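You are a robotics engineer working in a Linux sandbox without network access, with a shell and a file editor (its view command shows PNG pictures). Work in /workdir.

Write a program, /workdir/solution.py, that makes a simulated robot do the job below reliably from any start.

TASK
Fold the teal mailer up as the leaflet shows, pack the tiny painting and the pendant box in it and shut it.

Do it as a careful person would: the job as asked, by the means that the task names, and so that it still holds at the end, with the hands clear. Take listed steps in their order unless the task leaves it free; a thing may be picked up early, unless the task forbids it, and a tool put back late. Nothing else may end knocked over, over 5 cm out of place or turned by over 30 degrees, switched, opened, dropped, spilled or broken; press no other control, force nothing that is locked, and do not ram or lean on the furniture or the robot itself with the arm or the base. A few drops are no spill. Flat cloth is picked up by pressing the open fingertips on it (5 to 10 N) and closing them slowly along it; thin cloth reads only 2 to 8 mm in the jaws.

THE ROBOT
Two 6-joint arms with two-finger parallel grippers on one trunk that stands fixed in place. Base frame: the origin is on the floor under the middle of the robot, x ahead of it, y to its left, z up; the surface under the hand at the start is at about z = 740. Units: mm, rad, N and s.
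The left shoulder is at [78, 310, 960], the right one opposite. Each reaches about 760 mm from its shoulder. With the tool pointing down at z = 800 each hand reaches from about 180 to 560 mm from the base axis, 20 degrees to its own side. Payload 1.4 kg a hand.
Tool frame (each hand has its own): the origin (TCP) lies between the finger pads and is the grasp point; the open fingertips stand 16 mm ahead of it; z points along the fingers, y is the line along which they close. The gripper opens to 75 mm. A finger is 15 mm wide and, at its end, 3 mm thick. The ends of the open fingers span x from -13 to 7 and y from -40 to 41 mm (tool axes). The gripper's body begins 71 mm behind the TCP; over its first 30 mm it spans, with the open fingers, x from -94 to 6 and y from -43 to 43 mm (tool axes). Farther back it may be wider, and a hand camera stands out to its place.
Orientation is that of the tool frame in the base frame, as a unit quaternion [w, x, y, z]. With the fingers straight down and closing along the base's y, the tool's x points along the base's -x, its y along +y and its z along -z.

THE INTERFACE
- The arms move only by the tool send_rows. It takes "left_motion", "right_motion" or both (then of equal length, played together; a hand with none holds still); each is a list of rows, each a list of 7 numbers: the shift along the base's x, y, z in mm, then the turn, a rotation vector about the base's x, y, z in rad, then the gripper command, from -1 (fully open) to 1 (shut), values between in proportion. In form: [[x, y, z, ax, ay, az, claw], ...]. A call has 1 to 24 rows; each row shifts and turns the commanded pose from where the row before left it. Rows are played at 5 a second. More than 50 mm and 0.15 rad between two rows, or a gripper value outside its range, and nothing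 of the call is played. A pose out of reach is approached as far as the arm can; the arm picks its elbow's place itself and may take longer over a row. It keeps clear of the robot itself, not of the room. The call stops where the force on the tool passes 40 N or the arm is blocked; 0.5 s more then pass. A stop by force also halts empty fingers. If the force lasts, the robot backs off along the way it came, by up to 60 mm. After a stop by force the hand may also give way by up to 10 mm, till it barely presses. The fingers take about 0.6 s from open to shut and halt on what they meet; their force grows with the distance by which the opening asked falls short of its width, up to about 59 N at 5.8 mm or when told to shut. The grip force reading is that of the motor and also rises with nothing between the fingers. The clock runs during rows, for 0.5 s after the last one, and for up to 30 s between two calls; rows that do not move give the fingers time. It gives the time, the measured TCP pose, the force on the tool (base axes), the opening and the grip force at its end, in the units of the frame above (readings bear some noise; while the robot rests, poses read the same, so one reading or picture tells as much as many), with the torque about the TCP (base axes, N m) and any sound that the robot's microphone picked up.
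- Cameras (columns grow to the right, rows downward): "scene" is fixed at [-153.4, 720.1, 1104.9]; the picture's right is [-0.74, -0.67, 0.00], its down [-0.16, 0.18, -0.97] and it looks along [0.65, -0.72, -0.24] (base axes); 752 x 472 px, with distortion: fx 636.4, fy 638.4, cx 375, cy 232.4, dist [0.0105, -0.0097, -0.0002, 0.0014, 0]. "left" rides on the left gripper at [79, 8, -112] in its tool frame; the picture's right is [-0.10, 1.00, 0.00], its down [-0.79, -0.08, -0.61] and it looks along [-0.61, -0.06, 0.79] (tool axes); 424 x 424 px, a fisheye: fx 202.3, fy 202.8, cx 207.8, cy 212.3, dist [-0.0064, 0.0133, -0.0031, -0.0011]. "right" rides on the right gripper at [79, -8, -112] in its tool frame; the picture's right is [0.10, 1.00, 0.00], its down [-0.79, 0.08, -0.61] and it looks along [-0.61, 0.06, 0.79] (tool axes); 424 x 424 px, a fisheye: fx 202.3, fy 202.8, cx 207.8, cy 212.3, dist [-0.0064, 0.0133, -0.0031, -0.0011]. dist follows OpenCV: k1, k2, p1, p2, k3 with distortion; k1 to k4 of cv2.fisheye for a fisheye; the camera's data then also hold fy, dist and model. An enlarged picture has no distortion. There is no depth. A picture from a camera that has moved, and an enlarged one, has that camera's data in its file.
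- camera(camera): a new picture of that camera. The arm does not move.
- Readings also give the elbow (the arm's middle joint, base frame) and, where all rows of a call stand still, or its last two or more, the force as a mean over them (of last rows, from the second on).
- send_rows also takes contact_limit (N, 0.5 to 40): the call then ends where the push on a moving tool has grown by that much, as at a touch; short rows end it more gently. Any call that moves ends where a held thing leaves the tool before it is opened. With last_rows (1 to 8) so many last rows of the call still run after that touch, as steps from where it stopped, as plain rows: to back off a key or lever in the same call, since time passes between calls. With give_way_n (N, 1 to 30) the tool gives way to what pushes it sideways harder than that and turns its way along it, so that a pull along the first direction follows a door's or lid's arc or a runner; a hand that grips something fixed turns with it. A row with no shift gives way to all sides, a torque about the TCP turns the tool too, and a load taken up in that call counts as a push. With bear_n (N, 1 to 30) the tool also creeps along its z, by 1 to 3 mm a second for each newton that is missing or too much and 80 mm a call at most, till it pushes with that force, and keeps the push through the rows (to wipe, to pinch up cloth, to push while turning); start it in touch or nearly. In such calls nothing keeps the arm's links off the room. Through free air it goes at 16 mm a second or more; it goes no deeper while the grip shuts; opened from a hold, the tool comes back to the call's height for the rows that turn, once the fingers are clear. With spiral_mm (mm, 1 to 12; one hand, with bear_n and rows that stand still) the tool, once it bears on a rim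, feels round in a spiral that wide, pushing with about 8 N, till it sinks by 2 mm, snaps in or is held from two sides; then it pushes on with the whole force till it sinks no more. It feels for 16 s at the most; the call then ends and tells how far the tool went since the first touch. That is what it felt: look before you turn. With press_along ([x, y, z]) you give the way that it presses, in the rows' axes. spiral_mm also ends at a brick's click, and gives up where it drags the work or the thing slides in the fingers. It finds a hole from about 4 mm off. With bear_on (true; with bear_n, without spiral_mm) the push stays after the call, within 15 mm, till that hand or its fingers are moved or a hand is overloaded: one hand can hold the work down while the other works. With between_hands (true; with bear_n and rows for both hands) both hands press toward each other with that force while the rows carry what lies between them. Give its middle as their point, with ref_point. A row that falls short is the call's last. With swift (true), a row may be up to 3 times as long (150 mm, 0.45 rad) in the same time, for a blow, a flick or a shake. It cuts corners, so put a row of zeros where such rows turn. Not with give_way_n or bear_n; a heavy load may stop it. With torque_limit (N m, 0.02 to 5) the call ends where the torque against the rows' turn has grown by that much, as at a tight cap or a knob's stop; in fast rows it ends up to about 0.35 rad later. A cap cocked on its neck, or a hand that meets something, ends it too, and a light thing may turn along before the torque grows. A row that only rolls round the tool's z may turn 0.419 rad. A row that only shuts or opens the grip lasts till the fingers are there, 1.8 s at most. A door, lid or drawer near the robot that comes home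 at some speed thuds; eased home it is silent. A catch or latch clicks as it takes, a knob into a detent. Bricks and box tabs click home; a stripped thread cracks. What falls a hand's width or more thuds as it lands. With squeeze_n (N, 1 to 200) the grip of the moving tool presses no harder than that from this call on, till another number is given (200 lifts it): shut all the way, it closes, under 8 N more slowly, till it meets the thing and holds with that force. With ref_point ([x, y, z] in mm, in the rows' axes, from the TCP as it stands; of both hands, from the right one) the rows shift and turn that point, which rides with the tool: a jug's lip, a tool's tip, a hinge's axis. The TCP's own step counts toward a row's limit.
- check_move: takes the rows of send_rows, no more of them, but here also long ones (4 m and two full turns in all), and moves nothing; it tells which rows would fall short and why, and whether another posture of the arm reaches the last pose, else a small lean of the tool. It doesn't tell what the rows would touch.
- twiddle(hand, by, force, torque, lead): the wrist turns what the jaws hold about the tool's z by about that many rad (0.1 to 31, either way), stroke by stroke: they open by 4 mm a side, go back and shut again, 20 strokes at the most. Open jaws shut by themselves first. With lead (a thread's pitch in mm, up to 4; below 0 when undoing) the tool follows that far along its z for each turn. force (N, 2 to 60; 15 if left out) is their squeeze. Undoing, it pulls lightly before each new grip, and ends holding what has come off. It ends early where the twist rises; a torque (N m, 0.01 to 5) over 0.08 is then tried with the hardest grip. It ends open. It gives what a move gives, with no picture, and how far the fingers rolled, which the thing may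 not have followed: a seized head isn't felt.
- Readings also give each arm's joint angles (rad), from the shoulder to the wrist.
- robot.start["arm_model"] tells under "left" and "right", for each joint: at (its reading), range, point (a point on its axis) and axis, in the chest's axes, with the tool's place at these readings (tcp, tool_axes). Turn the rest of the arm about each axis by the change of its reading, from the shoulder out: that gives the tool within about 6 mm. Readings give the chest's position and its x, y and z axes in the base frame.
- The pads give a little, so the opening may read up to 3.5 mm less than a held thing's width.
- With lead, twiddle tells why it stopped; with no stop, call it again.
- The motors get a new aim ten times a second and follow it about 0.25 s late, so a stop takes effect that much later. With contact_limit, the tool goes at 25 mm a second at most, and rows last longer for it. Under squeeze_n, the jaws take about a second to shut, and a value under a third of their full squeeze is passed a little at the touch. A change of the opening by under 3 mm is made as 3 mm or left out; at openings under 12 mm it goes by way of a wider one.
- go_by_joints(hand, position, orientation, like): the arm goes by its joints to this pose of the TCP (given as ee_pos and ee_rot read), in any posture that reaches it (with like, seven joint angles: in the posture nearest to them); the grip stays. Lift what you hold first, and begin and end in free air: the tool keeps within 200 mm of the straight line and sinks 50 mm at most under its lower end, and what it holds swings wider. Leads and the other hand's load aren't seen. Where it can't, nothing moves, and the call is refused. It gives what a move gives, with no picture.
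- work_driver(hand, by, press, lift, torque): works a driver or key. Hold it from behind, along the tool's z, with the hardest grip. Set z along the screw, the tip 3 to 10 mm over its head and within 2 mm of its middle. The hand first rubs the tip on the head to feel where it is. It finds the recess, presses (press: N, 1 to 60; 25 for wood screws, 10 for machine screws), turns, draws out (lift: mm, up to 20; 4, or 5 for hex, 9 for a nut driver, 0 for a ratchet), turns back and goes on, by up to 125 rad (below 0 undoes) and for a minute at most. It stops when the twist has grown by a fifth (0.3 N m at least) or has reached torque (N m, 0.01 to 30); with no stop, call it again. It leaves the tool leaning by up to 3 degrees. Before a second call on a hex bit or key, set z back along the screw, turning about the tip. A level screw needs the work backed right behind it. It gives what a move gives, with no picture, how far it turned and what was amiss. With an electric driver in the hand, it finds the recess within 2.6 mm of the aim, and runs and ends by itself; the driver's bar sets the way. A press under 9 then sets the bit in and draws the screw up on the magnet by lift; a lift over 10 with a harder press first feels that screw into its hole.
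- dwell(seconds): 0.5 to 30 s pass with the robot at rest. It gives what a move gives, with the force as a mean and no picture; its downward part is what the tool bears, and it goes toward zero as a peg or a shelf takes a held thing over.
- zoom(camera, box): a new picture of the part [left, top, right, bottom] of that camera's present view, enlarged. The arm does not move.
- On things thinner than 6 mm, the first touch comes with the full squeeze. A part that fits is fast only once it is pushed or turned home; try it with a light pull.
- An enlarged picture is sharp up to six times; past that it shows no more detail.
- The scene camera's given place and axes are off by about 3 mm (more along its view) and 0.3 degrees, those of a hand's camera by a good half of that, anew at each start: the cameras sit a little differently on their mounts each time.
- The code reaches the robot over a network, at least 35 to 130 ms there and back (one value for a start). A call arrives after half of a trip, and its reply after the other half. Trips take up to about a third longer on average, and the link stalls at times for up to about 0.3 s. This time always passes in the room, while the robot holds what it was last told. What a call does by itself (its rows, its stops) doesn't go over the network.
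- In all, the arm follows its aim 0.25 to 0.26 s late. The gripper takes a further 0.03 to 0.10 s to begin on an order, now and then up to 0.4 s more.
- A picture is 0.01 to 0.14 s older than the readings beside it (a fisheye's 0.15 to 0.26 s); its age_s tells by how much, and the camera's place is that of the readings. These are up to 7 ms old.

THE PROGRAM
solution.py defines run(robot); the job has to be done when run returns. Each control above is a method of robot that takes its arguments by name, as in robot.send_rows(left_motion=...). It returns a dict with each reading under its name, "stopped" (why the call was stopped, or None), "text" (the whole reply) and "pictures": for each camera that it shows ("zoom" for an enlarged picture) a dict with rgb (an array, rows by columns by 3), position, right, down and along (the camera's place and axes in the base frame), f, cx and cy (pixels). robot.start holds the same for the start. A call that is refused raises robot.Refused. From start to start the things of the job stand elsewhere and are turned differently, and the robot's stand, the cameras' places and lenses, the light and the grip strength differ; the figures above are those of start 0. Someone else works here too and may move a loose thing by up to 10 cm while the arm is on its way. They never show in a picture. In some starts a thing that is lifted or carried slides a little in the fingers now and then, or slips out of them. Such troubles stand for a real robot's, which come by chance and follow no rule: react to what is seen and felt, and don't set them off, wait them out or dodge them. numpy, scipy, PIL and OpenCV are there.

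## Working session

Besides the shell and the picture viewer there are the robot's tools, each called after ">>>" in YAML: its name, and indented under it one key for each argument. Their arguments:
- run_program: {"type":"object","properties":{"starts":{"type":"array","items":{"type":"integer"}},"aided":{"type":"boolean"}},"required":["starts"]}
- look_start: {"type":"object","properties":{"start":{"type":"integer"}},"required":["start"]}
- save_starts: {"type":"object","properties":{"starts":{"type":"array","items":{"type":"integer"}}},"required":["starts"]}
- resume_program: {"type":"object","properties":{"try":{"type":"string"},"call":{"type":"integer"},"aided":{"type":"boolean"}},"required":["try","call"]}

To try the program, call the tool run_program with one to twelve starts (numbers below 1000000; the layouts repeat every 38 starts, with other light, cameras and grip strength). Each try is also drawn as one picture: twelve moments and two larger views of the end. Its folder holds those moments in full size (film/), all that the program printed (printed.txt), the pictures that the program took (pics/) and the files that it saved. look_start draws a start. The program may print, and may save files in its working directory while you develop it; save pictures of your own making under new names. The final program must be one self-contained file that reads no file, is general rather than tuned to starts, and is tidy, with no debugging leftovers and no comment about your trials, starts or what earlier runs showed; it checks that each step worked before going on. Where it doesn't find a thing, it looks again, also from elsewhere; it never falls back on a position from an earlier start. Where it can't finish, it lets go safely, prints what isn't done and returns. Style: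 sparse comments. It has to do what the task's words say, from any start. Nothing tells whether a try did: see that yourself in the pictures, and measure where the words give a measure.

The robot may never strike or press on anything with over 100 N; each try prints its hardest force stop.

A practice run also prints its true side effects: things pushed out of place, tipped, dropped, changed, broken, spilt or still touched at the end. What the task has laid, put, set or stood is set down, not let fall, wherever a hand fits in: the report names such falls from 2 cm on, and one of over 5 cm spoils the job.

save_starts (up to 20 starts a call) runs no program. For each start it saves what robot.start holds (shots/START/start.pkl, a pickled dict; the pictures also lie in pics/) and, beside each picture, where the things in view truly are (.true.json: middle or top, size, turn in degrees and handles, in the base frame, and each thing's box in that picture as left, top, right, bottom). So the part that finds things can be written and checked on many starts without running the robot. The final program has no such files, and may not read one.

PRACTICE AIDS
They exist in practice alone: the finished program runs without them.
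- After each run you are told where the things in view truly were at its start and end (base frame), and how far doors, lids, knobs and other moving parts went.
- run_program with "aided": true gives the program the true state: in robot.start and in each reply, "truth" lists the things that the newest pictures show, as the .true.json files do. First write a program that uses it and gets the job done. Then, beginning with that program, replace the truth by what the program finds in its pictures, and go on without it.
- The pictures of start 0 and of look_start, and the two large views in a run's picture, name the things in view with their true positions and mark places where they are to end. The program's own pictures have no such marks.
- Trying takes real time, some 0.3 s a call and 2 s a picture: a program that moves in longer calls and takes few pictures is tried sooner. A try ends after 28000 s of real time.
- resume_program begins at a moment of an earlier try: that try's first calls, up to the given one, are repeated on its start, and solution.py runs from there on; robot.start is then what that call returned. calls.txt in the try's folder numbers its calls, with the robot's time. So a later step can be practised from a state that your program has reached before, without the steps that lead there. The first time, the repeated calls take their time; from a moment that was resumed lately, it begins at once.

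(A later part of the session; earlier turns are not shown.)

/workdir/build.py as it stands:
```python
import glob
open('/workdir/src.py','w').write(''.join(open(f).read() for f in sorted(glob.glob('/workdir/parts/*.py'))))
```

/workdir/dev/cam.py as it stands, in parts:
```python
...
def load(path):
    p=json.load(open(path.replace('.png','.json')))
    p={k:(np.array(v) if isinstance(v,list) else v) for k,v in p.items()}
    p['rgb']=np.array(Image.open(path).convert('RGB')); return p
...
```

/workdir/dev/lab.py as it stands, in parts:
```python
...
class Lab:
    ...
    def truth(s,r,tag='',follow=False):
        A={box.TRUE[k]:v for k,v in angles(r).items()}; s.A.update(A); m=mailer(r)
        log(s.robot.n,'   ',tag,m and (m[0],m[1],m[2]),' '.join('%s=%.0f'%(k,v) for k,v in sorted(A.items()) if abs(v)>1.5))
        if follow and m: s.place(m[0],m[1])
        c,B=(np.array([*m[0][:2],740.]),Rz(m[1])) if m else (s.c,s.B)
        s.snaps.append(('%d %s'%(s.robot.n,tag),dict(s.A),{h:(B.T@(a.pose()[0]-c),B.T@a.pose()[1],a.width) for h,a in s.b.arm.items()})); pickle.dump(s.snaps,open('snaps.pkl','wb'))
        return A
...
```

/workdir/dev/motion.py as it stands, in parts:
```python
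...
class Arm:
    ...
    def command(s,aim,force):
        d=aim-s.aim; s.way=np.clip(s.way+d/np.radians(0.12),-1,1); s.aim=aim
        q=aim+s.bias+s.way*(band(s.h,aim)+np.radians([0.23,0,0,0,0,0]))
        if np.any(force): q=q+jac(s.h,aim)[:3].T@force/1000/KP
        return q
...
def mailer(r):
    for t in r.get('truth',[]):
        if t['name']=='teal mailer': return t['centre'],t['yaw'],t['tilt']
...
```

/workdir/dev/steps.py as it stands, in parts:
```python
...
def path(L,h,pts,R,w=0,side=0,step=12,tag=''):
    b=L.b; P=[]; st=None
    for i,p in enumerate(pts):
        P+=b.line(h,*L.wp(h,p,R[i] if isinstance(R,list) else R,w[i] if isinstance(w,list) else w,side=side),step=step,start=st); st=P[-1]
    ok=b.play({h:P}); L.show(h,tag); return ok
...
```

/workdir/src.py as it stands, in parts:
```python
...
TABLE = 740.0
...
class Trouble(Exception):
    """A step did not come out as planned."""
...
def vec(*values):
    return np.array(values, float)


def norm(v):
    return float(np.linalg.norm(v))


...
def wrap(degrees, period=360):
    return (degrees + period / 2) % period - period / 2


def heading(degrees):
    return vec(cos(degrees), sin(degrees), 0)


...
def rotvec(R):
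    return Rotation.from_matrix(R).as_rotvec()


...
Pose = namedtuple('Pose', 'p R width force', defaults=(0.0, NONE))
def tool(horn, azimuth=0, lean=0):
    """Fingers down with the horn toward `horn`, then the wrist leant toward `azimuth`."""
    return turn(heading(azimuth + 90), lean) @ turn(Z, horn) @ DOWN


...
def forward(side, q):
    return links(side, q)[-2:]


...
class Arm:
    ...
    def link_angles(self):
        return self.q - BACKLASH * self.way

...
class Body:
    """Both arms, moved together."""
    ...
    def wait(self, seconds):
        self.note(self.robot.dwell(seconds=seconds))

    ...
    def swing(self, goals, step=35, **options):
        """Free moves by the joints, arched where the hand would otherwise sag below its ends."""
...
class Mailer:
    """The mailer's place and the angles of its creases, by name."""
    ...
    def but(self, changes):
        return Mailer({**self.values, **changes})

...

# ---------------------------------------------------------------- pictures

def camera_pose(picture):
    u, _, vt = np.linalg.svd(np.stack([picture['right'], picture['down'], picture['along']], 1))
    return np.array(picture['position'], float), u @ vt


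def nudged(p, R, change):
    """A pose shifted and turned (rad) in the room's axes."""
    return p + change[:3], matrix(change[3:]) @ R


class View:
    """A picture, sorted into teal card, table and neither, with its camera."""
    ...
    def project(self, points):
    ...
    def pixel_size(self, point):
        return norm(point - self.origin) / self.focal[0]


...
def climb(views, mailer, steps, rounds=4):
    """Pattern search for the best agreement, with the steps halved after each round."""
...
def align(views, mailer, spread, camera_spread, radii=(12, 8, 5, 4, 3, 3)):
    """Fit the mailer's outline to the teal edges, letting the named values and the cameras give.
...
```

```bash
cd /workdir; cat > parts/40_eyes.py <<'E'


Shot = namedtuple('Shot', 'picture arm q')


class Eyes:
    """The three cameras and what has been learnt about where they truly are."""

    def __init__(self, robot, body):
        self.robot, self.body = robot, body
        pictures = robot.start['pictures']
        self.scene = View(pictures['scene'], *camera_pose(pictures['scene']))
        self.first_shots = [Shot(pictures['scene'], None, None)]
        self.mounts = {}
        for arm in body.arms:
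            (p, R), (origin, axes) = forward(arm.side, arm.q), camera_pose(pictures[arm.name])
            self.mounts[arm] = R.T @ (origin - p), R.T @ axes
            self.first_shots.append(Shot(pictures[arm.name], arm, arm.q))
        self.errors = {key: np.zeros(6) for key in (None, *body.arms)}

    def hand_shot(self, arm):
        return Shot(self.robot.camera(camera=arm.name)['pictures'][arm.name], arm, arm.link_angles())

    def scene_shot(self, point, size):
        half = size / 2 / self.scene.pixel_size(point) * vec(1, 0.63)
        corner = np.array(self.scene.teal.shape[::-1])
        half *= min(1, *(corner / 2 / half))
        centre = np.clip(self.scene.project(point), half, corner - half)
        box = [int(value) for value in (*(centre - half), *(centre + half))]
        return Shot(self.robot.zoom(camera='scene', box=box)['pictures']['zoom'], None, None)

    def camera(self, shot):
        if shot.arm is None:
            return nudged(*camera_pose(shot.picture), self.errors[None])
        p, R = forward(shot.arm.side, shot.q + shot.arm.offset)
        origin, axes = nudged(*self.mounts[shot.arm], self.errors[shot.arm])
        return p + R @ origin, R @ axes

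    def view(self, shot, point):
        view = View(shot.picture, *self.camera(shot))
        view.weight = (2 * view.pixel_size(point)) ** 2
        return view

    def find_blank(self, shots):
        views = [self.view(shot, vec(420, 0, TABLE)) for shot in shots]
        found = []
        for yaw in range(0, 360, 30):
            x, y, _ = vec(420, -30, 0) - 65 * heading(yaw + 90)
            found.append(climb(views, Mailer({'x': x, 'y': y, 'yaw': yaw}), {'x': 50, 'y': 50, 'yaw': 12}, 2))
        found.sort(key=lambda item: -item[0])
        found = [climb(views, mailer, {'x': 16, 'y': 16, 'yaw': 6}, 3) for _, mailer in found[:4]]
        return max(found, key=lambda item: item[0])[1]

    def calibrate(self, shots, blank):
        """Find the joint offsets, the cameras' errors and the blank's place from pictures of the blank.

        Gives the blank and the least number of pictures of one hand that bear the result out.
        """
        arms = self.body.arms
        scale = np.r_[30, 30, 5, [np.radians(2)] * 12, np.tile(np.repeat([1.7, 0.003], 3), 2), np.repeat([3, 0.005], 3)]
        x, start = np.zeros(len(scale)), blank

        def adopt(x):
            (dx, dy, dyaw), parts = (x * scale)[:3], (x * scale)[3:].reshape(5, 6)
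            arms[0].offset, arms[1].offset = parts[:2]
            self.errors = dict(zip((*arms, None), parts[2:]))
            return start.but({'x': start['x'] + dx, 'y': start['y'] + dy, 'yaw': start['yaw'] + dyaw})

        def misfit(x):
            blank = adopt(x)
            rows = []
            for shot, origin, axes, whiten in seen:
                p, R = self.camera(shot)
                error = np.r_[p - blank.origin - blank.axes @ origin, rotvec(R @ (blank.axes @ axes).T)]
                rows.append(whiten @ error)
            return np.array(rows)

        def cost(x):
            rows = misfit(x)
            return np.r_[x, (rows / (1 + np.sum(rows ** 2, 1, keepdims=True) / 16) ** 0.35).ravel()]

        for radii in (28, 20, 14, 10, 7, 5, 4, 3), (10, 7, 5, 4, 3, 3):
            blank, seen = adopt(x), []
            for shot in shots:
                view = self.view(shot, blank.origin)
                _, (shift,), covariance, agreeing = align([view], blank, {}, (25, 0.08), radii)
                if agreeing > 60:
                    origin, axes = nudged(view.origin, view.axes, shift)
                    noise = np.diag(np.repeat([0.6, 0.002], 3) ** 2)
                    whiten = np.linalg.cholesky(np.linalg.inv(covariance + noise)).T
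                    seen.append((shot, blank.axes.T @ (origin - blank.origin), blank.axes.T @ axes, whiten))
            if len(seen) < 4:
                return adopt(0 * x), 0
            x = least_squares(cost, x, method='lm', diff_step=None, ftol=1e-4).x
        good = [item[0].arm for item, row in zip(seen, misfit(x)) if norm(row) < 4]
        return adopt(x), min(good.count(arm) for arm in arms)
E
cat > parts/60_job.py <<'E'


# ---------------------------------------------------------------- the job

class Hand:
    """An arm at work in a frame of its own, which may be a mirror image."""

    def __init__(self, job, arm, flip, frame=None):
        self.job, self.arm, self.flip, self.frame = job, arm, flip, frame

    def placement(self):
        origin, axes = self.frame or (self.job.mailer.origin, self.job.mailer.axes)
        return origin, axes * (self.flip, 1, 1)

    def to_room(self, pose):
        origin, axes = self.placement()
        return Pose(origin + axes @ pose.p, axes @ pose.R * (1, self.flip, 1), pose.width, axes @ pose.force)

    def from_room(self, pose):
        origin, axes = self.placement()
        return Pose(axes.T @ (pose.p - origin), axes.T @ pose.R * (1, self.flip, 1), pose.width, axes.T @ pose.force)


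def sided(arm, p, horn, azimuth, lean, width=0.0):
    """A pose in the room, given as for the right arm and mirrored for the left."""
    s = -arm.side
    return Pose(p * vec(1, s, 1), tool(s * horn, s * azimuth, lean), width)


class Job:
    def __init__(self, robot):
        self.body = Body(robot)
        self.eyes = Eyes(robot, self.body)
        self.mailer = None

    def survey(self):
        """Look the table over, and calibrate both arms on the flat blank."""
        body, eyes = self.body, self.eyes
        shots = list(eyes.first_shots)
        for _ in range(3):
            body.swing({arm: sided(arm, vec(380, -300, 940), 0, 180, 25) for arm in body.arms})
            shots += [eyes.hand_shot(arm) for arm in body.arms]
            blank = eyes.find_blank(shots)
            shots.append(eyes.scene_shot(blank.middle, 600))
            target = np.clip(blank.middle, (360, -60, TABLE), (440, 60, TABLE))
            for azimuth, lean, distance, spin, aside in [
                    (-175, 45, 170, -40, 70), (-125, 5, 110, -80, 70), (-100, 25, 110, -80, 0),
                    (-100, 60, 170, -80, 0), (-100, 60, 170, 0, 0), (-100, 45, 110, 40, 0),
                    (-125, 45, 170, 80, 0), (-150, 45, 240, 80, 70)]:
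                goals = {}
                for arm in body.arms:
                    pose = sided(arm, -aside * Y, azimuth + 180 + spin, azimuth, lean)
                    goals[arm] = pose._replace(p=target + pose.p - distance * pose.R[:, 2])
                body.swing(goals)
                body.wait(0.5)
                shots += [eyes.hand_shot(arm) for arm in body.arms]
            shots.append(eyes.scene_shot(blank.middle, 600))
            self.mailer, support = eyes.calibrate(shots, blank)
            if support >= 6:
                self.shots = shots
                return
            shots = []
        raise Trouble('the flat mailer was not found')

    def stages(self):
        return [self.survey]
E
python3 build.py
cat > dev/hook.py <<'E'
"""dev wrapper: records calls, logs, saves and restores the job at stage borders"""
import sys, os, glob, pickle, time, traceback, json, inspect, shutil
import numpy as np
from PIL import Image
np.set_printoptions(precision=1,suppress=True,linewidth=200)
LOG=None
def log(*a):
    global LOG
    if LOG is None: LOG=open('log.txt','w')
    print(*a,file=LOG,flush=True)
def strip(r):
    r=dict(r); r['pictures']={k:{a:b for a,b in p.items() if a!='rgb'} for k,p in (r.get('pictures') or {}).items()}; r.pop('text',None); return r
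def read(folder,pics=True):
    out=[]
    with open(os.path.join(folder,'rec.pkl'),'rb') as f:
        while True:
            try: out.append(pickle.load(f))
            except Exception: return out
def with_rgb(folder,n,r):
    r=dict(r); r['pictures']={k:dict(p,rgb=np.array(Image.open('%s/pics/%03d_%s.png'%(folder,n,k)).convert('RGB'))) for k,p in r['pictures'].items()}; return r
class End(BaseException): pass
class Rec:
    def __init__(s,robot,n=0):
        s._r=robot; s.n=n; s._f=open('rec.pkl','wb'); s.start=robot.start; s.Refused=robot.Refused; s.last=s.start; s.reading=s.start; s.truth={}; s._dump((n,'start',{},s.start))
    def _dump(s,e):
        pickle.dump((*e[:3],strip(e[3])),s._f); s._f.flush()
        for t in e[3].get('truth') or []: s.truth[t['name']]=dict(t,n=s.n)
    def __getattr__(s,name):
        if name.startswith('_'): raise AttributeError(name)
        def call(**kw):
            s.n+=1; r=getattr(s._r,name)(**kw); s._dump((s.n,name,kw,r)); s.last=r
            if 'time' in r: s.reading=r
            for l in r.get('text','').splitlines():
                if l.strip() and not l.startswith(('stops so far','time','left_','right_','chest','left joints','right joints','taken')) and name not in('zoom','camera'): log(s.n,'TEXT',l[:150])
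            return r
        return call
class Replay:
    """offline robot that gives the recorded replies in their order"""
    Refused=RuntimeError
    def __init__(s,folder):
        s._d=folder; s._rec=read(folder); s.n=0; s.truth={}; s.start=s.reading=s._take(0)
    def _take(s,i):
        n,_,_,r=s._rec[i]
        for t in r.get('truth') or []: s.truth[t['name']]=dict(t,n=n)
        return with_rgb(s._d,n,r)
    def __getattr__(s,name):
        if name.startswith('_'): raise AttributeError(name)
        def call(**kw):
            while True:
                s.n+=1
                if s.n>=len(s._rec): raise End()
                if s._rec[s.n][1]==name: break
            s.last=s._take(s.n); return s.last
        return call
E
cat > solution.py <<'E'
import sys; sys.path[:0]=['/workdir/dev','/workdir']
import hook, src, pickle, time, traceback, numpy as np
from hook import log
def run(robot):
    R=hook.Rec(robot); job=src.Job(R); T=[]
    send=src.Body.send
    def spy(self,commands,**kw):
        out=send(self,commands,**kw); T.append({a.name:(a.aim.copy(),a.command.copy(),a.way.copy(),a.q.copy()) for a in self.arms}); return out
    src.Body.send=spy
    try:
        job.survey(); m=R.truth['teal mailer']
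        print('err',np.round([job.mailer['x']-m['centre'][0],job.mailer['y']-m['centre'][1],src.wrap(job.mailer['yaw']-m['yaw'])],2),R.n,R.reading['time'])
    except Exception: print(traceback.format_exc()[-600:])
    pickle.dump(T,open('track.pkl','wb'))
E
cat > /tmp/t1.py <<'E'
import sys; sys.path[:0]=['/workdir/dev','/workdir']
import src as S, tab, pickle, numpy as np, time
class R: pass
for s in range(0,38,3):
    r=R(); r.start=pickle.load(open(f'/workdir/shots/{s}/start.pkl','rb')); job=S.Job(r); t=time.time()
    m=job.eyes.find_blank(job.eyes.first_shots); T=tab.truth(s)['teal mailer']
    print(s,np.round([m['x']-T['centre'][0],m['y']-T['centre'][1],S.wrap(m['yaw']-T['yaw'])]),round(time.time()-t,1))
E
python3 /tmp/t1.py
```

```text
0 [-14. -36.  -1.] 1.3
3 [2. 0. 0.] 1.4
6 [-4. -5.  0.] 1.4
9 [ -4. -18.  -2.] 1.4
12 [11.  3. -0.] 1.3
15 [5. 6. 1.] 1.3
18 [-60.  -9.  -6.] 1.4
21 [-4.  7.  0.] 1.4
24 [-10. -10.   1.] 1.5
27 [-4. -2. -2.] 1.5
30 [ 5.  4. -0.] 1.3
33 [-8. -7. -2.] 1.3
36 [-4.  4.  1.] 1.3
```

>>> run_program:
  starts: [38,39,40,41,42,43,44,45,46,47,48,49]
  aided: true

```text
start 38: the program ran to its end; ended at 33 s after 37 calls; force stops 0; side effects: none; picture: runs/064_start38/film.png
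truly, at the start (base frame, mm): teal mailer middle [428.0, -40.0, 741.0], turned -107.0 degrees; tiny painting middle [702.0, 85.0, 748.0], turned -174.0 degrees; teal mailer inside top [432.0, -41.0, 743.0], turned -107.0 degrees; pendant box middle [518.0, -297.0, 749.0], turned 158.0 degrees; teal mailer left front ear middle [382.0, 88.0, 741.0], turned to -0.0 degrees (shut 90.0, open 0.0); teal mailer front wall middle [349.0, -15.0, 741.0], turned to 0.0 degrees (shut 90.0, open 0.0); teal mailer left outer wall middle [463.0, 73.0, 741.0], turned to -0.0 degrees (shut 90.0, open 0.0); teal mailer left wall top middle [473.0, 104.0, 741.0], turned to 0.0 degrees (shut 90.0, open 0.0); teal mailer left inner wall middle [483.0, 135.0, 741.0], turned to 0.0 degrees (shut 90.0, open 0.0); teal mailer right front ear middle [317.0, -119.0, 741.0], turned to -0.0 degrees (shut 90.0, open 0.0); teal mailer left back ear middle [539.0, 39.0, 741.0], turned to 0.0 degrees (shut 90.0, open 0.0); teal mailer back wall middle [508.0, -65.0, 741.0], turned to -0.0 degrees (shut 90.0, open 0.0); teal mailer right outer wall middle [393.0, -153.0, 741.0], turned to -0.0 degrees (shut 90.0, open 0.0); teal mailer right wall top middle [383.0, -184.0, 741.0], turned to 0.0 degrees (shut 90.0, open 0.0); teal mailer left lid wing middle [616.0, 5.0, 741.0], turned to 0.0 degrees (shut 90.0, open 0.0); teal mailer right back ear middle [474.0, -168.0, 741.0], turned to 0.0 degrees (shut 90.0, open 0.0)
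truly, at the end (base frame, mm): teal mailer middle [428.0, -40.0, 741.0], turned -107.0 degrees; tiny painting middle [702.0, 85.0, 748.0], turned -174.0 degrees; teal mailer inside top [432.0, -41.0, 743.0], turned -107.0 degrees; pendant box middle [518.0, -297.0, 749.0], turned 158.0 degrees; teal mailer right inner wall middle [374.0, -215.0, 741.0], turned to 0.0 degrees (shut 90.0, open 0.0); teal mailer right wall top middle [383.0, -184.0, 741.0], turned to 0.0 degrees (shut 90.0, open 0.0); teal mailer right front ear middle [317.0, -119.0, 741.0], turned to -0.0 degrees (shut 90.0, open 0.0); teal mailer left front ear middle [382.0, 88.0, 741.0], turned to -0.0 degrees (shut 90.0, open 0.0); teal mailer right outer wall middle [393.0, -153.0, 741.0], turned to -0.0 degrees (shut 90.0, open 0.0); teal mailer front wall middle [349.0, -15.0, 741.0], turned to 0.0 degrees (shut 90.0, open 0.0); teal mailer left outer wall middle [463.0, 73.0, 741.0], turned to -0.0 degrees (shut 90.0, open 0.0); teal mailer left wall top middle [473.0, 104.0, 741.0], turned to 0.0 degrees (shut 90.0, open 0.0); teal mailer right back ear middle [474.0, -168.0, 741.0], turned to 0.0 degrees (shut 90.0, open 0.0); teal mailer left inner wall middle [483.0, 135.0, 741.0], turned to 0.0 degrees (shut 90.0, open 0.0); teal mailer left back ear middle [539.0, 39.0, 741.0], turned to 0.0 degrees (shut 90.0, open 0.0); teal mailer back wall middle [508.0, -65.0, 741.0], turned to -0.0 degrees (shut 90.0, open 0.0)
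truly, parts that move: teal mailer left front ear turns from 90 (shut) to 0 (open) degrees: -0 at the start, -0 to -0 on the way, -0 at the end; teal mailer front wall turns from 90 (shut) to 0 (open) degrees: 0 at the start, 0 to 0 on the way, 0 at the end; teal mailer left outer wall turns from 90 (shut) to 0 (open) degrees: -0 at the start, -0 to -0 on the way, -0 at the end; teal mailer left wall top turns from 90 (shut) to 0 (open) degrees: 0 at the start, 0 to 0 on the way, 0 at the end; teal mailer left inner wall turns from 90 (shut) to 0 (open) degrees: 0 at the start, 0 to 0 on the way, 0 at the end; teal mailer right front ear turns from 90 (shut) to 0 (open) degrees: -0 at the start, -0 to -0 on the way, -0 at the end; teal mailer left back ear turns from 90 (shut) to 0 (open) degrees: 0 at the start, 0 to 0 on the way, 0 at the end; teal mailer back wall turns from 90 (shut) to 0 (open) degrees: -0 at the start, -0 to -0 on the way, -0 at the end
err [-7.1 -1.6 -0.8] 37 32.8

start 39: the program ran to its end; ended at 32 s after 37 calls; force stops 0; side effects: none; picture: runs/064_start39/film.png
truly, at the start (base frame, mm): teal mailer middle [438.0, 68.0, 741.0], turned -141.0 degrees; tiny painting middle [340.0, 260.0, 748.0], turned -179.0 degrees; teal mailer inside top [441.0, 64.0, 743.0], turned -141.0 degrees; pendant box middle [445.0, -257.0, 749.0], turned 166.0 degrees; teal mailer right inner wall middle [297.0, -49.0, 741.0], turned to 0.0 degrees (shut 90.0, open 0.0); teal mailer right wall top middle [321.0, -28.0, 741.0], turned to 0.0 degrees (shut 90.0, open 0.0); teal mailer right back ear middle [406.0, -65.0, 741.0], turned to 0.0 degrees (shut 90.0, open 0.0); teal mailer right outer wall middle [347.0, -7.0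, 741.0], turned to -0.0 degrees (shut 90.0, open 0.0); teal mailer right lid wing middle [467.0, -123.0, 741.0], turned to 0.0 degrees (shut 90.0, open 0.0); teal mailer front wall middle [385.0, 132.0, 741.0], turned to 0.0 degrees (shut 90.0, open 0.0); teal mailer right front ear middle [302.0, 62.0, 741.0], turned to -0.0 degrees (shut 90.0, open 0.0); teal mailer left front ear middle [470.0, 200.0, 741.0], turned to -0.0 degrees (shut 90.0, open 0.0); teal mailer back wall middle [491.0, 3.0, 741.0], turned to -0.0 degrees (shut 90.0, open 0.0); teal mailer lid middle [543.0, -60.0, 741.0], turned to -0.0 degrees (shut 90.0, open 0.0); teal mailer left outer wall middle [529.0, 142.0, 741.0], turned to -0.0 degrees (shut 90.0, open 0.0); teal mailer left wall top middle [555.0, 163.0, 741.0], turned to 0.0 degrees (shut 90.0, open 0.0)
truly, at the end (base frame, mm): teal mailer middle [438.0, 68.0, 741.0], turned -141.0 degrees; tiny painting middle [340.0, 260.0, 748.0], turned -179.0 degrees; teal mailer inside top [441.0, 64.0, 743.0], turned -141.0 degrees; pendant box middle [445.0, -257.0, 749.0], turned 166.0 degrees; teal mailer right inner wall middle [297.0, -49.0, 741.0], turned to 0.0 degrees (shut 90.0, open 0.0); teal mailer front wall middle [385.0, 132.0, 741.0], turned to 0.0 degrees (shut 90.0, open 0.0); teal mailer right front ear middle [302.0, 62.0, 741.0], turned to -0.0 degrees (shut 90.0, open 0.0); teal mailer right wall top middle [321.0, -28.0, 741.0], turned to 0.0 degrees (shut 90.0, open 0.0); teal mailer right back ear middle [406.0, -65.0, 741.0], turned to 0.0 degrees (shut 90.0, open 0.0); teal mailer right outer wall middle [347.0, -7.0, 741.0], turned to -0.0 degrees (shut 90.0, open 0.0); teal mailer right lid wing middle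 [467.0, -123.0, 741.0], turned to 0.0 degrees (shut 90.0, open 0.0); teal mailer left front ear middle [470.0, 200.0, 741.0], turned to -0.0 degrees (shut 90.0, open 0.0); teal mailer left outer wall middle [529.0, 142.0, 741.0], turned to -0.0 degrees (shut 90.0, open 0.0); teal mailer back wall middle [491.0, 3.0, 741.0], turned to -0.0 degrees (shut 90.0, open 0.0); teal mailer lid middle [543.0, -60.0, 741.0], turned to -0.0 degrees (shut 90.0, open 0.0); teal mailer left wall top middle [555.0, 163.0, 741.0], turned to 0.0 degrees (shut 90.0, open 0.0)
truly, parts that move: teal mailer right inner wall turns from 90 (shut) to 0 (open) degrees: 0 at the start, 0 to 0 on the way, 0 at the end; teal mailer right wall top turns from 90 (shut) to 0 (open) degrees: 0 at the start, 0 to 0 on the way, 0 at the end; teal mailer right back ear turns from 90 (shut) to 0 (open) degrees: 0 at the start, 0 to 0 on the way, 0 at the end; teal mailer right outer wall turns from 90 (shut) to 0 (open) degrees: -0 at the start, -0 to -0 on the way, -0 at the end; teal mailer right lid wing turns from 90 (shut) to 0 (open) degrees: 0 at the start, 0 to 0 on the way, 0 at the end; teal mailer front wall turns from 90 (shut) to 0 (open) degrees: 0 at the start, 0 to 0 on the way, 0 at the end; teal mailer right front ear turns from 90 (shut) to 0 (open) degrees: -0 at the start, -0 to -0 on the way, -0 at the end; teal mailer left front ear turns from 90 (shut) to 0 (open) degrees: -0 at the start, -0 to -0 on the way, -0 at the end
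err [-6.3 -1.8  0.2] 37 31.7

start 40: the program ran to its end; ended at 32 s after 37 calls; force stops 0; side effects: none; picture: runs/064_start40/film.png
truly, at the start (base frame, mm): teal mailer middle [420.0, 5.0, 741.0], turned -67.0 degrees; tiny painting middle [626.0, 262.0, 748.0], turned 44.0 degrees; teal mailer inside top [423.0, 7.0, 743.0], turned -67.0 degrees; pendant box middle [632.0, -289.0, 749.0], turned -134.0 degrees; teal mailer left inner wall middle [349.0, 174.0, 741.0], turned to 0.0 degrees (shut 90.0, open 0.0); teal mailer left wall top middle [361.0, 144.0, 741.0], turned to 0.0 degrees (shut 90.0, open 0.0)
truly, at the end (base frame, mm): teal mailer middle [420.0, 5.0, 741.0], turned -67.0 degrees; tiny painting middle [626.0, 262.0, 748.0], turned 44.0 degrees; teal mailer inside top [423.0, 7.0, 743.0], turned -67.0 degrees; pendant box middle [632.0, -289.0, 749.0], turned -134.0 degrees; teal mailer left inner wall middle [349.0, 174.0, 741.0], turned to 0.0 degrees (shut 90.0, open 0.0); teal mailer left wall top middle [361.0, 144.0, 741.0], turned to 0.0 degrees (shut 90.0, open 0.0); teal mailer right front ear middle [386.0, -127.0, 741.0], turned to -0.0 degrees (shut 90.0, open 0.0); teal mailer front wall middle [343.0, -27.0, 741.0], turned to 0.0 degrees (shut 90.0, open 0.0); teal mailer left front ear middle [302.0, 74.0, 741.0], turned to -0.0 degrees (shut 90.0, open 0.0); teal mailer left outer wall middle [374.0, 114.0, 741.0], turned to -0.0 degrees (shut 90.0, open 0.0); teal mailer right outer wall middle [465.0, -104.0, 741.0], turned to -0.0 degrees (shut 90.0, open 0.0); teal mailer left back ear middle [453.0, 137.0, 741.0], turned to 0.0 degrees (shut 90.0, open 0.0); teal mailer right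 wall top middle [478.0, -134.0, 741.0], turned to 0.0 degrees (shut 90.0, open 0.0); teal mailer right inner wall middle [490.0, -164.0, 741.0], turned to 0.0 degrees (shut 90.0, open 0.0); teal mailer left lid wing middle [535.0, 160.0, 741.0], turned to 0.0 degrees (shut 90.0, open 0.0); teal mailer right back ear middle [537.0, -63.0, 741.0], turned to 0.0 degrees (shut 90.0, open 0.0)
truly, parts that move: teal mailer left inner wall turns from 90 (shut) to 0 (open) degrees: 0 at the start, 0 to 0 on the way, 0 at the end; teal mailer left wall top turns from 90 (shut) to 0 (open) degrees: 0 at the start, 0 to 0 on the way, 0 at the end; teal mailer right front ear turns from 90 (shut) to 0 (open) degrees: -0 at the start, -0 to -0 on the way, -0 at the end; teal mailer right inner wall turns from 90 (shut) to 0 (open) degrees: 0 at the start, 0 to 0 on the way, 0 at the end; teal mailer left back ear turns from 90 (shut) to 0 (open) degrees: 0 at the start, 0 to 0 on the way, 0 at the end; teal mailer left outer wall turns from 90 (shut) to 0 (open) degrees: -0 at the start, -0 to -0 on the way, -0 at the end; teal mailer right wall top turns from 90 (shut) to 0 (open) degrees: 0 at the start, 0 to 0 on the way, 0 at the end; teal mailer right outer wall turns from 90 (shut) to 0 (open) degrees: -0 at the start, -0 to -0 on the way, -0 at the end
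err [ 5.  -2.3 -0.3] 37 32.2

start 41: the program ran to its end; ended at 107 s after 111 calls; force stops 0; side effects: none; picture: runs/064_start41/film.png
truly, at the start (base frame, mm): teal mailer middle [418.0, -116.0, 741.0], turned -83.0 degrees; tiny painting middle [629.0, 156.0, 748.0], turned 89.0 degrees; teal mailer inside top [422.0, -115.0, 743.0], turned -83.0 degrees; pendant box middle [468.0, -449.0, 749.0], turned 163.0 degrees; teal mailer right front ear middle [349.0, -233.0, 741.0], turned to -0.0 degrees (shut 90.0, open 0.0); teal mailer right wall top middle [436.0, -266.0, 741.0], turned to 0.0 degrees (shut 90.0, open 0.0); teal mailer right inner wall middle [439.0, -298.0, 741.0], turned to 0.0 degrees (shut 90.0, open 0.0); teal mailer right outer wall middle [432.0, -233.0, 741.0], turned to -0.0 degrees (shut 90.0, open 0.0); teal mailer front wall middle [336.0, -125.0, 741.0], turned to 0.0 degrees (shut 90.0, open 0.0); teal mailer right back ear middle [512.0, -214.0, 741.0], turned to 0.0 degrees (shut 90.0, open 0.0); teal mailer back wall middle [501.0, -106.0, 741.0], turned to -0.0 degrees (shut 90.0, open 0.0); teal mailer left front ear middle [324.0, -17.0, 741.0], turned to -0.0 degrees (shut 90.0, open 0.0); teal mailer right lid wing middle [594.0, -195.0, 741.0], turned to 0.0 degrees (shut 90.0, open 0.0); teal mailer left outer wall middle [405.0, 2.0, 741.0], turned to -0.0 degrees (shut 90.0, open 0.0); teal mailer lid middle [583.0, -97.0, 741.0], turned to -0.0 degrees (shut 90.0, open 0.0); teal mailer left wall top middle [401.0, 34.0, 741.0], turned to 0.0 degrees (shut 90.0, open 0.0)
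truly, at the end (base frame, mm): teal mailer middle [418.0, -116.0, 741.0], turned -83.0 degrees; tiny painting middle [629.0, 156.0, 748.0], turned 89.0 degrees; teal mailer inside top [422.0, -115.0, 743.0], turned -83.0 degrees; pendant box middle [468.0, -449.0, 749.0], turned 163.0 degrees; teal mailer right front ear middle [349.0, -233.0, 741.0], turned to -0.0 degrees (shut 90.0, open 0.0); teal mailer front wall middle [336.0, -125.0, 741.0], turned to 0.0 degrees (shut 90.0, open 0.0); teal mailer left inner wall middle [397.0, 66.0, 741.0], turned to 0.0 degrees (shut 90.0, open 0.0); teal mailer left front ear middle [324.0, -17.0, 741.0], turned to -0.0 degrees (shut 90.0, open 0.0); teal mailer left wall top middle [401.0, 34.0, 741.0], turned to 0.0 degrees (shut 90.0, open 0.0); teal mailer right outer wall middle [432.0, -233.0, 741.0], turned to -0.0 degrees (shut 90.0, open 0.0); teal mailer left outer wall middle [405.0, 2.0, 741.0], turned to -0.0 degrees (shut 90.0, open 0.0); teal mailer right wall top middle [436.0, -266.0, 741.0], turned to 0.0 degrees (shut 90.0, open 0.0); teal mailer right inner wall middle [439.0, -298.0, 741.0], turned to 0.0 degrees (shut 90.0, open 0.0); teal mailer left back ear middle [487.0, 2.0, 741.0], turned to 0.0 degrees (shut 90.0, open 0.0); teal mailer right back ear middle [512.0, -214.0, 741.0], turned to 0.0 degrees (shut 90.0, open 0.0); teal mailer back wall middle [501.0, -106.0, 741.0], turned to -0.0 degrees (shut 90.0, open 0.0)
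truly, parts that move: teal mailer right front ear turns from 90 (shut) to 0 (open) degrees: -0 at the start, -0 to -0 on the way, -0 at the end; teal mailer right wall top turns from 90 (shut) to 0 (open) degrees: 0 at the start, 0 to 0 on the way, 0 at the end; teal mailer right inner wall turns from 90 (shut) to 0 (open) degrees: 0 at the start, 0 to 0 on the way, 0 at the end; teal mailer right outer wall turns from 90 (shut) to 0 (open) degrees: -0 at the start, -0 to -0 on the way, -0 at the end; teal mailer front wall turns from 90 (shut) to 0 (open) degrees: 0 at the start, 0 to 0 on the way, 0 at the end; teal mailer right back ear turns from 90 (shut) to 0 (open) degrees: 0 at the start, 0 to 0 on the way, 0 at the end; teal mailer back wall turns from 90 (shut) to 0 (open) degrees: -0 at the start, -0 to -0 on the way, -0 at the end; teal mailer left front ear turns from 90 (shut) to 0 (open) degrees: -0 at the start, -0 to -0 on the way, -0 at the end
err [-1.3  2.4 -0.5] 111 107.0

start 42: the program ran to its end; ended at 33 s after 37 calls; force stops 0; side effects: none; picture: runs/064_start42/film.png
truly, at the start (base frame, mm): teal mailer middle [418.0, -22.0, 741.0], turned 141.0 degrees; tiny painting middle [344.0, 207.0, 748.0], turned 21.0 degrees; teal mailer inside top [415.0, -25.0, 743.0], turned 141.0 degrees; pendant box middle [411.0, -436.0, 749.0], turned -134.0 degrees; teal mailer right wall top middle [301.0, 74.0, 741.0], turned to 0.0 degrees (shut 90.0, open 0.0); teal mailer right outer wall middle [327.0, 53.0, 741.0], turned to -0.0 degrees (shut 90.0, open 0.0); teal mailer right inner wall middle [276.0, 94.0, 741.0], turned to 0.0 degrees (shut 90.0, open 0.0); teal mailer right front ear middle [386.0,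 110.0, 741.0], turned to -0.0 degrees (shut 90.0, open 0.0); teal mailer right back ear middle [282.0, -17.0, 741.0], turned to 0.0 degrees (shut 90.0, open 0.0); teal mailer front wall middle [471.0, 42.0, 741.0], turned to 0.0 degrees (shut 90.0, open 0.0); teal mailer lid middle [313.0, -150.0, 741.0], turned to -0.0 degrees (shut 90.0, open 0.0); teal mailer back wall middle [365.0, -87.0, 741.0], turned to -0.0 degrees (shut 90.0, open 0.0); teal mailer tuck flap middle [264.0, -210.0, 741.0], turned to -0.0 degrees (shut 90.0, open 0.0); teal mailer right lid wing middle [237.0, -88.0, 741.0], turned to 0.0 degrees (shut 90.0, open 0.0); teal mailer left lid wing middle [389.0, -213.0, 741.0], turned to 0.0 degrees (shut 90.0, open 0.0); teal mailer left back ear middle [450.0, -154.0, 741.0], turned to 0.0 degrees (shut 90.0, open 0.0)
truly, at the end (base frame, mm): teal mailer middle [418.0, -22.0, 741.0], turned 141.0 degrees; tiny painting middle [344.0, 207.0, 748.0], turned 21.0 degrees; teal mailer inside top [415.0, -25.0, 743.0], turned 141.0 degrees; pendant box middle [411.0, -436.0, 749.0], turned -134.0 degrees; teal mailer tuck flap middle [264.0, -210.0, 741.0], turned to -0.0 degrees (shut 90.0, open 0.0); teal mailer right inner wall middle [276.0, 94.0, 741.0], turned to 0.0 degrees (shut 90.0, open 0.0); teal mailer right wall top middle [301.0, 74.0, 741.0], turned to 0.0 degrees (shut 90.0, open 0.0); teal mailer right outer wall middle [327.0, 53.0, 741.0], turned to -0.0 degrees (shut 90.0, open 0.0); teal mailer lid middle [313.0, -150.0, 741.0], turned to -0.0 degrees (shut 90.0, open 0.0); teal mailer right lid wing middle [237.0, -88.0, 741.0], turned to 0.0 degrees (shut 90.0, open 0.0); teal mailer right back ear middle [282.0, -17.0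, 741.0], turned to 0.0 degrees (shut 90.0, open 0.0); teal mailer right front ear middle [386.0, 110.0, 741.0], turned to -0.0 degrees (shut 90.0, open 0.0); teal mailer left lid wing middle [389.0, -213.0, 741.0], turned to 0.0 degrees (shut 90.0, open 0.0); teal mailer back wall middle [365.0, -87.0, 741.0], turned to -0.0 degrees (shut 90.0, open 0.0); teal mailer left back ear middle [450.0, -154.0, 741.0], turned to 0.0 degrees (shut 90.0, open 0.0); teal mailer front wall middle [471.0, 42.0, 741.0], turned to 0.0 degrees (shut 90.0, open 0.0)
truly, parts that move: teal mailer right wall top turns from 90 (shut) to 0 (open) degrees: 0 at the start, 0 to 0 on the way, 0 at the end; teal mailer right outer wall turns from 90 (shut) to 0 (open) degrees: -0 at the start, -0 to -0 on the way, -0 at the end; teal mailer right inner wall turns from 90 (shut) to 0 (open) degrees: 0 at the start, 0 to 0 on the way, 0 at the end; teal mailer right front ear turns from 90 (shut) to 0 (open) degrees: -0 at the start, -0 to -0 on the way, -0 at the end; teal mailer right back ear turns from 90 (shut) to 0 (open) degrees: 0 at the start, 0 to 0 on the way, 0 at the end; teal mailer front wall turns from 90 (shut) to 0 (open) degrees: 0 at the start, 0 to 0 on the way, 0 at the end; teal mailer lid turns from 90 (shut) to 0 (open) degrees: -0 at the start, -0 to -0 on the way, -0 at the end; teal mailer back wall turns from 90 (shut) to 0 (open) degrees: -0 at the start, -0 to -0 on the way, -0 at the end
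err [3.7 5.7 0.3] 37 32.8

start 43: the program ran to its end; ended at 71 s after 74 calls; force stops 0; side effects: none; picture: runs/064_start43/film.png
truly, at the start (base frame, mm): teal mailer middle [424.0, -20.0, 741.0], turned -95.0 degrees; tiny painting middle [520.0, 313.0, 748.0], turned -130.0 degrees; teal mailer inside top [428.0, -20.0, 743.0], turned -95.0 degrees; pendant box middle [666.0, -204.0, 749.0], turned -121.0 degrees; teal mailer right inner wall middle [408.0, -202.0, 741.0], turned to 0.0 degrees (shut 90.0, open 0.0); teal mailer right wall top middle [411.0, -170.0, 741.0], turned to 0.0 degrees (shut 90.0, open 0.0); teal mailer left inner wall middle [440.0, 163.0, 741.0], turned to 0.0 degrees (shut 90.0, open 0.0); teal mailer right outer wall middle [414.0, -137.0, 741.0], turned to -0.0 degrees (shut 90.0, open 0.0); teal mailer right front ear middle [333.0, -121.0, 741.0], turned to -0.0 degrees (shut 90.0, open 0.0)
truly, at the end (base frame, mm): teal mailer middle [424.0, -20.0, 741.0], turned -95.0 degrees; tiny painting middle [520.0, 313.0, 748.0], turned -130.0 degrees; teal mailer inside top [428.0, -20.0, 743.0], turned -95.0 degrees; pendant box middle [666.0, -204.0, 749.0], turned -121.0 degrees; teal mailer left front ear middle [352.0, 96.0, 741.0], turned to -0.0 degrees (shut 90.0, open 0.0); teal mailer right front ear middle [333.0, -121.0, 741.0], turned to -0.0 degrees (shut 90.0, open 0.0); teal mailer right inner wall middle [408.0, -202.0, 741.0], turned to 0.0 degrees (shut 90.0, open 0.0); teal mailer right wall top middle [411.0, -170.0, 741.0], turned to 0.0 degrees (shut 90.0, open 0.0); teal mailer right outer wall middle [414.0, -137.0, 741.0], turned to -0.0 degrees (shut 90.0, open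 0.0); teal mailer left wall top middle [437.0, 131.0, 741.0], turned to 0.0 degrees (shut 90.0, open 0.0); teal mailer left outer wall middle [435.0, 98.0, 741.0], turned to -0.0 degrees (shut 90.0, open 0.0); teal mailer front wall middle [341.0, -12.0, 741.0], turned to 0.0 degrees (shut 90.0, open 0.0); teal mailer left inner wall middle [440.0, 163.0, 741.0], turned to 0.0 degrees (shut 90.0, open 0.0); teal mailer right back ear middle [496.0, -135.0, 741.0], turned to 0.0 degrees (shut 90.0, open 0.0); teal mailer left back ear middle [515.0, 81.0, 741.0], turned to 0.0 degrees (shut 90.0, open 0.0); teal mailer back wall middle [507.0, -27.0, 741.0], turned to -0.0 degrees (shut 90.0, open 0.0)
truly, parts that move: teal mailer right inner wall turns from 90 (shut) to 0 (open) degrees: 0 at the start, 0 to 0 on the way, 0 at the end; teal mailer right wall top turns from 90 (shut) to 0 (open) degrees: 0 at the start, 0 to 0 on the way, 0 at the end; teal mailer left inner wall turns from 90 (shut) to 0 (open) degrees: 0 at the start, 0 to 0 on the way, 0 at the end; teal mailer right outer wall turns from 90 (shut) to 0 (open) degrees: -0 at the start, -0 to -0 on the way, -0 at the end; teal mailer right front ear turns from 90 (shut) to 0 (open) degrees: -0 at the start, -0 to -0 on the way, -0 at the end; teal mailer left wall top turns from 90 (shut) to 0 (open) degrees: 0 at the start, 0 to 0 on the way, 0 at the end; teal mailer left front ear turns from 90 (shut) to 0 (open) degrees: -0 at the start, -0 to -0 on the way, -0 at the end; teal mailer right back ear turns from 90 (shut) to 0 (open) degrees: 0 at the start, 0 to 0 on the way, 0 at the end
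err [-1.   1.5  0.3] 74 70.6

start 44: the program ran to its end; ended at 35 s after 37 calls; force stops 0; side effects: none; picture: runs/064_start44/film.png
truly, at the start (base frame, mm): teal mailer middle [363.0, -11.0, 741.0], turned 51.0 degrees; tiny painting middle [465.0, 251.0, 748.0], turned -107.0 degrees; teal mailer inside top [360.0, -8.0, 743.0], turned 51.0 degrees; pendant box middle [300.0, -279.0, 749.0], turned -21.0 degrees; teal mailer lid middle [236.0, 94.0, 741.0], turned to -0.0 degrees (shut 90.0, open 0.0); teal mailer back wall middle [299.0, 42.0, 741.0], turned to -0.0 degrees (shut 90.0, open 0.0); teal mailer left lid wing middle [173.0, 18.0, 741.0], turned to 0.0 degrees (shut 90.0, open 0.0); teal mailer right lid wing middle [298.0, 171.0, 741.0], turned to 0.0 degrees (shut 90.0, open 0.0); teal mailer tuck flap middle [175.0, 144.0, 741.0], turned to -0.0 degrees (shut 90.0, open 0.0); teal mailer left back ear middle [231.0, -43.0, 741.0], turned to 0.0 degrees (shut 90.0, open 0.0); teal mailer right back ear middle [369.0, 125.0, 741.0], turned to 0.0 degrees (shut 90.0, open 0.0); teal mailer left wall top middle [268.0, -127.0, 741.0], turned to 0.0 degrees (shut 90.0, open 0.0); teal mailer left outer wall middle [289.0, -102.0, 741.0], turned to -0.0 degrees (shut 90.0, open 0.0); teal mailer left inner wall middle [247.0, -152.0, 741.0], turned to 0.0 degrees (shut 90.0, open 0.0); teal mailer left front ear middle [358.0, -147.0, 741.0], turned to -0.0 degrees (shut 90.0, open 0.0); teal mailer right outer wall middle [438.0, 80.0, 741.0], turned to -0.0 degrees (shut 90.0, open 0.0)
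truly, at the end (base frame, mm): teal mailer middle [363.0, -11.0, 741.0], turned 51.0 degrees; tiny painting middle [465.0, 251.0, 748.0], turned -107.0 degrees; teal mailer inside top [360.0, -8.0, 743.0], turned 51.0 degrees; pendant box middle [300.0, -279.0, 749.0], turned -21.0 degrees; teal mailer tuck flap middle [175.0, 144.0, 741.0], turned to -0.0 degrees (shut 90.0, open 0.0); teal mailer left inner wall middle [247.0, -152.0, 741.0], turned to 0.0 degrees (shut 90.0, open 0.0); teal mailer left wall top middle [268.0, -127.0, 741.0], turned to 0.0 degrees (shut 90.0, open 0.0); teal mailer left back ear middle [231.0, -43.0, 741.0], turned to 0.0 degrees (shut 90.0, open 0.0); teal mailer right lid wing middle [298.0, 171.0, 741.0], turned to 0.0 degrees (shut 90.0, open 0.0); teal mailer left outer wall middle [289.0, -102.0, 741.0], turned to -0.0 degrees (shut 90.0, open 0.0); teal mailer lid middle [236.0, 94.0, 741.0], turned to -0.0 degrees (shut 90.0, open 0.0); teal mailer left lid wing middle [173.0, 18.0, 741.0], turned to 0.0 degrees (shut 90.0, open 0.0); teal mailer left front ear middle [358.0, -147.0, 741.0], turned to -0.0 degrees (shut 90.0, open 0.0); teal mailer back wall middle [299.0, 42.0, 741.0], turned to -0.0 degrees (shut 90.0, open 0.0); teal mailer right back ear middle [369.0, 125.0, 741.0], turned to 0.0 degrees (shut 90.0, open 0.0); teal mailer front wall middle [428.0, -64.0, 741.0], turned to 0.0 degrees (shut 90.0, open 0.0)
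truly, parts that move: teal mailer lid turns from 90 (shut) to 0 (open) degrees: -0 at the start, -0 to -0 on the way, -0 at the end; teal mailer back wall turns from 90 (shut) to 0 (open) degrees: -0 at the start, -0 to -0 on the way, -0 at the end; teal mailer left lid wing turns from 90 (shut) to 0 (open) degrees: 0 at the start, 0 to 0 on the way, 0 at the end; teal mailer right lid wing turns from 90 (shut) to 0 (open) degrees: 0 at the start, 0 to 0 on the way, 0 at the end; teal mailer tuck flap turns from 90 (shut) to 0 (open) degrees: -0 at the start, -0 to -0 on the way, -0 at the end; teal mailer left back ear turns from 90 (shut) to 0 (open) degrees: 0 at the start, 0 to 0 on the way, 0 at the end; teal mailer right back ear turns from 90 (shut) to 0 (open) degrees: 0 at the start, 0 to 0 on the way, 0 at the end; teal mailer left wall top turns from 90 (shut) to 0 (open) degrees: 0 at the start, 0 to 0 on the way, 0 at the end
err [ 4.3  0.5 -0.1] 37 35.1

start 45: the program ran to its end; ended at 34 s after 37 calls; force stops 0; side effects: none; picture: runs/064_start45/film.png
truly, at the start (base frame, mm): teal mailer middle [406.0, -103.0, 741.0], turned -49.0 degrees; tiny painting middle [404.0, 324.0, 748.0], turned -96.0 degrees; teal mailer inside top [409.0, -100.0, 743.0], turned -49.0 degrees; pendant box middle [404.0, -322.0, 749.0], turned 126.0 degrees; teal mailer right front ear middle [415.0, -239.0, 741.0], turned to -0.0 degrees (shut 90.0, open 0.0); teal mailer front wall middle [343.0, -157.0, 741.0], turned to 0.0 degrees (shut 90.0, open 0.0); teal mailer right outer wall middle [483.0, -192.0, 741.0], turned to -0.0 degrees (shut 90.0, open 0.0); teal mailer right wall top middle [504.0, -217.0, 741.0], turned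 to 0.0 degrees (shut 90.0, open 0.0); teal mailer left front ear middle [272.0, -75.0, 741.0], turned to -0.0 degrees (shut 90.0, open 0.0); teal mailer right inner wall middle [526.0, -241.0, 741.0], turned to 0.0 degrees (shut 90.0, open 0.0); teal mailer right back ear middle [539.0, -131.0, 741.0], turned to 0.0 degrees (shut 90.0, open 0.0); teal mailer back wall middle [469.0, -48.0, 741.0], turned to -0.0 degrees (shut 90.0, open 0.0); teal mailer left outer wall middle [328.0, -14.0, 741.0], turned to -0.0 degrees (shut 90.0, open 0.0); teal mailer left wall top middle [307.0, 11.0, 741.0], turned to 0.0 degrees (shut 90.0, open 0.0); teal mailer left back ear middle [396.0, 33.0, 741.0], turned to 0.0 degrees (shut 90.0, open 0.0); teal mailer left inner wall middle [285.0, 35.0, 741.0], turned to 0.0 degrees (shut 90.0, open 0.0)
truly, at the end (base frame, mm): teal mailer middle [406.0, -103.0, 741.0], turned -49.0 degrees; tiny painting middle [404.0, 324.0, 748.0], turned -96.0 degrees; teal mailer inside top [409.0, -100.0, 743.0], turned -49.0 degrees; pendant box middle [404.0, -322.0, 749.0], turned 126.0 degrees; teal mailer left inner wall middle [285.0, 35.0, 741.0], turned to 0.0 degrees (shut 90.0, open 0.0); teal mailer front wall middle [343.0, -157.0, 741.0], turned to 0.0 degrees (shut 90.0, open 0.0); teal mailer left wall top middle [307.0, 11.0, 741.0], turned to 0.0 degrees (shut 90.0, open 0.0); teal mailer right front ear middle [415.0, -239.0, 741.0], turned to -0.0 degrees (shut 90.0, open 0.0); teal mailer left outer wall middle [328.0, -14.0, 741.0], turned to -0.0 degrees (shut 90.0, open 0.0); teal mailer left back ear middle [396.0, 33.0, 741.0], turned to 0.0 degrees (shut 90.0, open 0.0); teal mailer left front ear middle [272.0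, -75.0, 741.0], turned to -0.0 degrees (shut 90.0, open 0.0); teal mailer left lid wing middle [466.0, 80.0, 741.0], turned to 0.0 degrees (shut 90.0, open 0.0); teal mailer right outer wall middle [483.0, -192.0, 741.0], turned to -0.0 degrees (shut 90.0, open 0.0); teal mailer right wall top middle [504.0, -217.0, 741.0], turned to 0.0 degrees (shut 90.0, open 0.0); teal mailer right inner wall middle [526.0, -241.0, 741.0], turned to 0.0 degrees (shut 90.0, open 0.0); teal mailer back wall middle [469.0, -48.0, 741.0], turned to -0.0 degrees (shut 90.0, open 0.0)
truly, parts that move: teal mailer right front ear turns from 90 (shut) to 0 (open) degrees: -0 at the start, -0 to -0 on the way, -0 at the end; teal mailer front wall turns from 90 (shut) to 0 (open) degrees: 0 at the start, 0 to 0 on the way, 0 at the end; teal mailer right outer wall turns from 90 (shut) to 0 (open) degrees: -0 at the start, -0 to -0 on the way, -0 at the end; teal mailer right wall top turns from 90 (shut) to 0 (open) degrees: 0 at the start, 0 to 0 on the way, 0 at the end; teal mailer left front ear turns from 90 (shut) to 0 (open) degrees: -0 at the start, -0 to -0 on the way, -0 at the end; teal mailer right inner wall turns from 90 (shut) to 0 (open) degrees: 0 at the start, 0 to 0 on the way, 0 at the end; teal mailer right back ear turns from 90 (shut) to 0 (open) degrees: 0 at the start, 0 to 0 on the way, 0 at the end; teal mailer back wall turns from 90 (shut) to 0 (open) degrees: -0 at the start, -0 to -0 on the way, -0 at the end
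err [-2.6 -2.1 -0.5] 37 33.8

start 46: the program ran to its end; ended at 36 s after 37 calls; force stops 0; side effects: none; picture: runs/064_start46/film.png
truly, at the start (base frame, mm): teal mailer middle [407.0, -99.0, 741.0], turned 28.0 degrees; tiny painting middle [565.0, 105.0, 748.0], turned 172.0 degrees; teal mailer inside top [405.0, -95.0, 743.0], turned 28.0 degrees; pendant box middle [519.0, -380.0, 749.0], turned 65.0 degrees; teal mailer tuck flap middle [292.0, 116.0, 741.0], turned to -0.0 degrees (shut 90.0, open 0.0); teal mailer right lid wing middle [415.0, 94.0, 741.0], turned to 0.0 degrees (shut 90.0, open 0.0); teal mailer left front ear middle [350.0, -222.0, 741.0], turned to -0.0 degrees (shut 90.0, open 0.0); teal mailer left inner wall middle [245.0, -185.0, 741.0], turned to -0.0 degrees (shut 90.0, open 0.0); teal mailer lid middle [328.0, 47.0, 741.0], turned to -0.0 degrees (shut 90.0, open 0.0); teal mailer left wall top middle [274.0, -170.0, 741.0], turned to -0.0 degrees (shut 90.0, open 0.0); teal mailer left outer wall middle [303.0, -154.0, 741.0], turned to -0.0 degrees (shut 90.0, open 0.0)
truly, at the end (base frame, mm): teal mailer middle [407.0, -99.0, 741.0], turned 28.0 degrees; tiny painting middle [565.0, 105.0, 748.0], turned 172.0 degrees; teal mailer inside top [405.0, -95.0, 743.0], turned 28.0 degrees; pendant box middle [519.0, -380.0, 749.0], turned 65.0 degrees; teal mailer left inner wall middle [245.0, -185.0, 741.0], turned to -0.0 degrees (shut 90.0, open 0.0); teal mailer tuck flap middle [292.0, 116.0, 741.0], turned to -0.0 degrees (shut 90.0, open 0.0); teal mailer left wall top middle [274.0, -170.0, 741.0], turned to -0.0 degrees (shut 90.0, open 0.0); teal mailer left lid wing middle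 [241.0, 1.0, 741.0], turned to 0.0 degrees (shut 90.0, open 0.0); teal mailer left outer wall middle [303.0, -154.0, 741.0], turned to -0.0 degrees (shut 90.0, open 0.0); teal mailer lid middle [328.0, 47.0, 741.0], turned to -0.0 degrees (shut 90.0, open 0.0); teal mailer left back ear middle [272.0, -78.0, 741.0], turned to 0.0 degrees (shut 90.0, open 0.0); teal mailer left front ear middle [350.0, -222.0, 741.0], turned to -0.0 degrees (shut 90.0, open 0.0); teal mailer right lid wing middle [415.0, 94.0, 741.0], turned to 0.0 degrees (shut 90.0, open 0.0); teal mailer back wall middle [367.0, -25.0, 741.0], turned to -0.0 degrees (shut 90.0, open 0.0); teal mailer front wall middle [446.0, -172.0, 741.0], turned to 0.0 degrees (shut 90.0, open 0.0); teal mailer right back ear middle [464.0, 25.0, 741.0], turned to 0.0 degrees (shut 90.0, open 0.0)
truly, parts that move: teal mailer tuck flap turns from 90 (shut) to 0 (open) degrees: -0 at the start, -0 to -0 on the way, -0 at the end; teal mailer right lid wing turns from 90 (shut) to 0 (open) degrees: 0 at the start, 0 to 0 on the way, 0 at the end; teal mailer left front ear turns from 90 (shut) to 0 (open) degrees: -0 at the start, -0 to -0 on the way, -0 at the end; teal mailer left inner wall turns from 90 (shut) to 0 (open) degrees: -0 at the start, -0 to -0 on the way, -0 at the end; teal mailer lid turns from 90 (shut) to 0 (open) degrees: -0 at the start, -0 to -0 on the way, -0 at the end; teal mailer left wall top turns from 90 (shut) to 0 (open) degrees: -0 at the start, -0 to -0 on the way, -0 at the end; teal mailer left outer wall turns from 90 (shut) to 0 (open) degrees: -0 at the start, -0 to -0 on the way, -0 at the end; teal mailer front wall turns from 90 (shut) to 0 (open) degrees: 0 at the start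, 0 to 0 on the way, 0 at the end
err [2.5 2.  0.6] 37 35.9

start 47: the program ran to its end; ended at 32 s after 37 calls; force stops 0; side effects: none; picture: runs/064_start47/film.png
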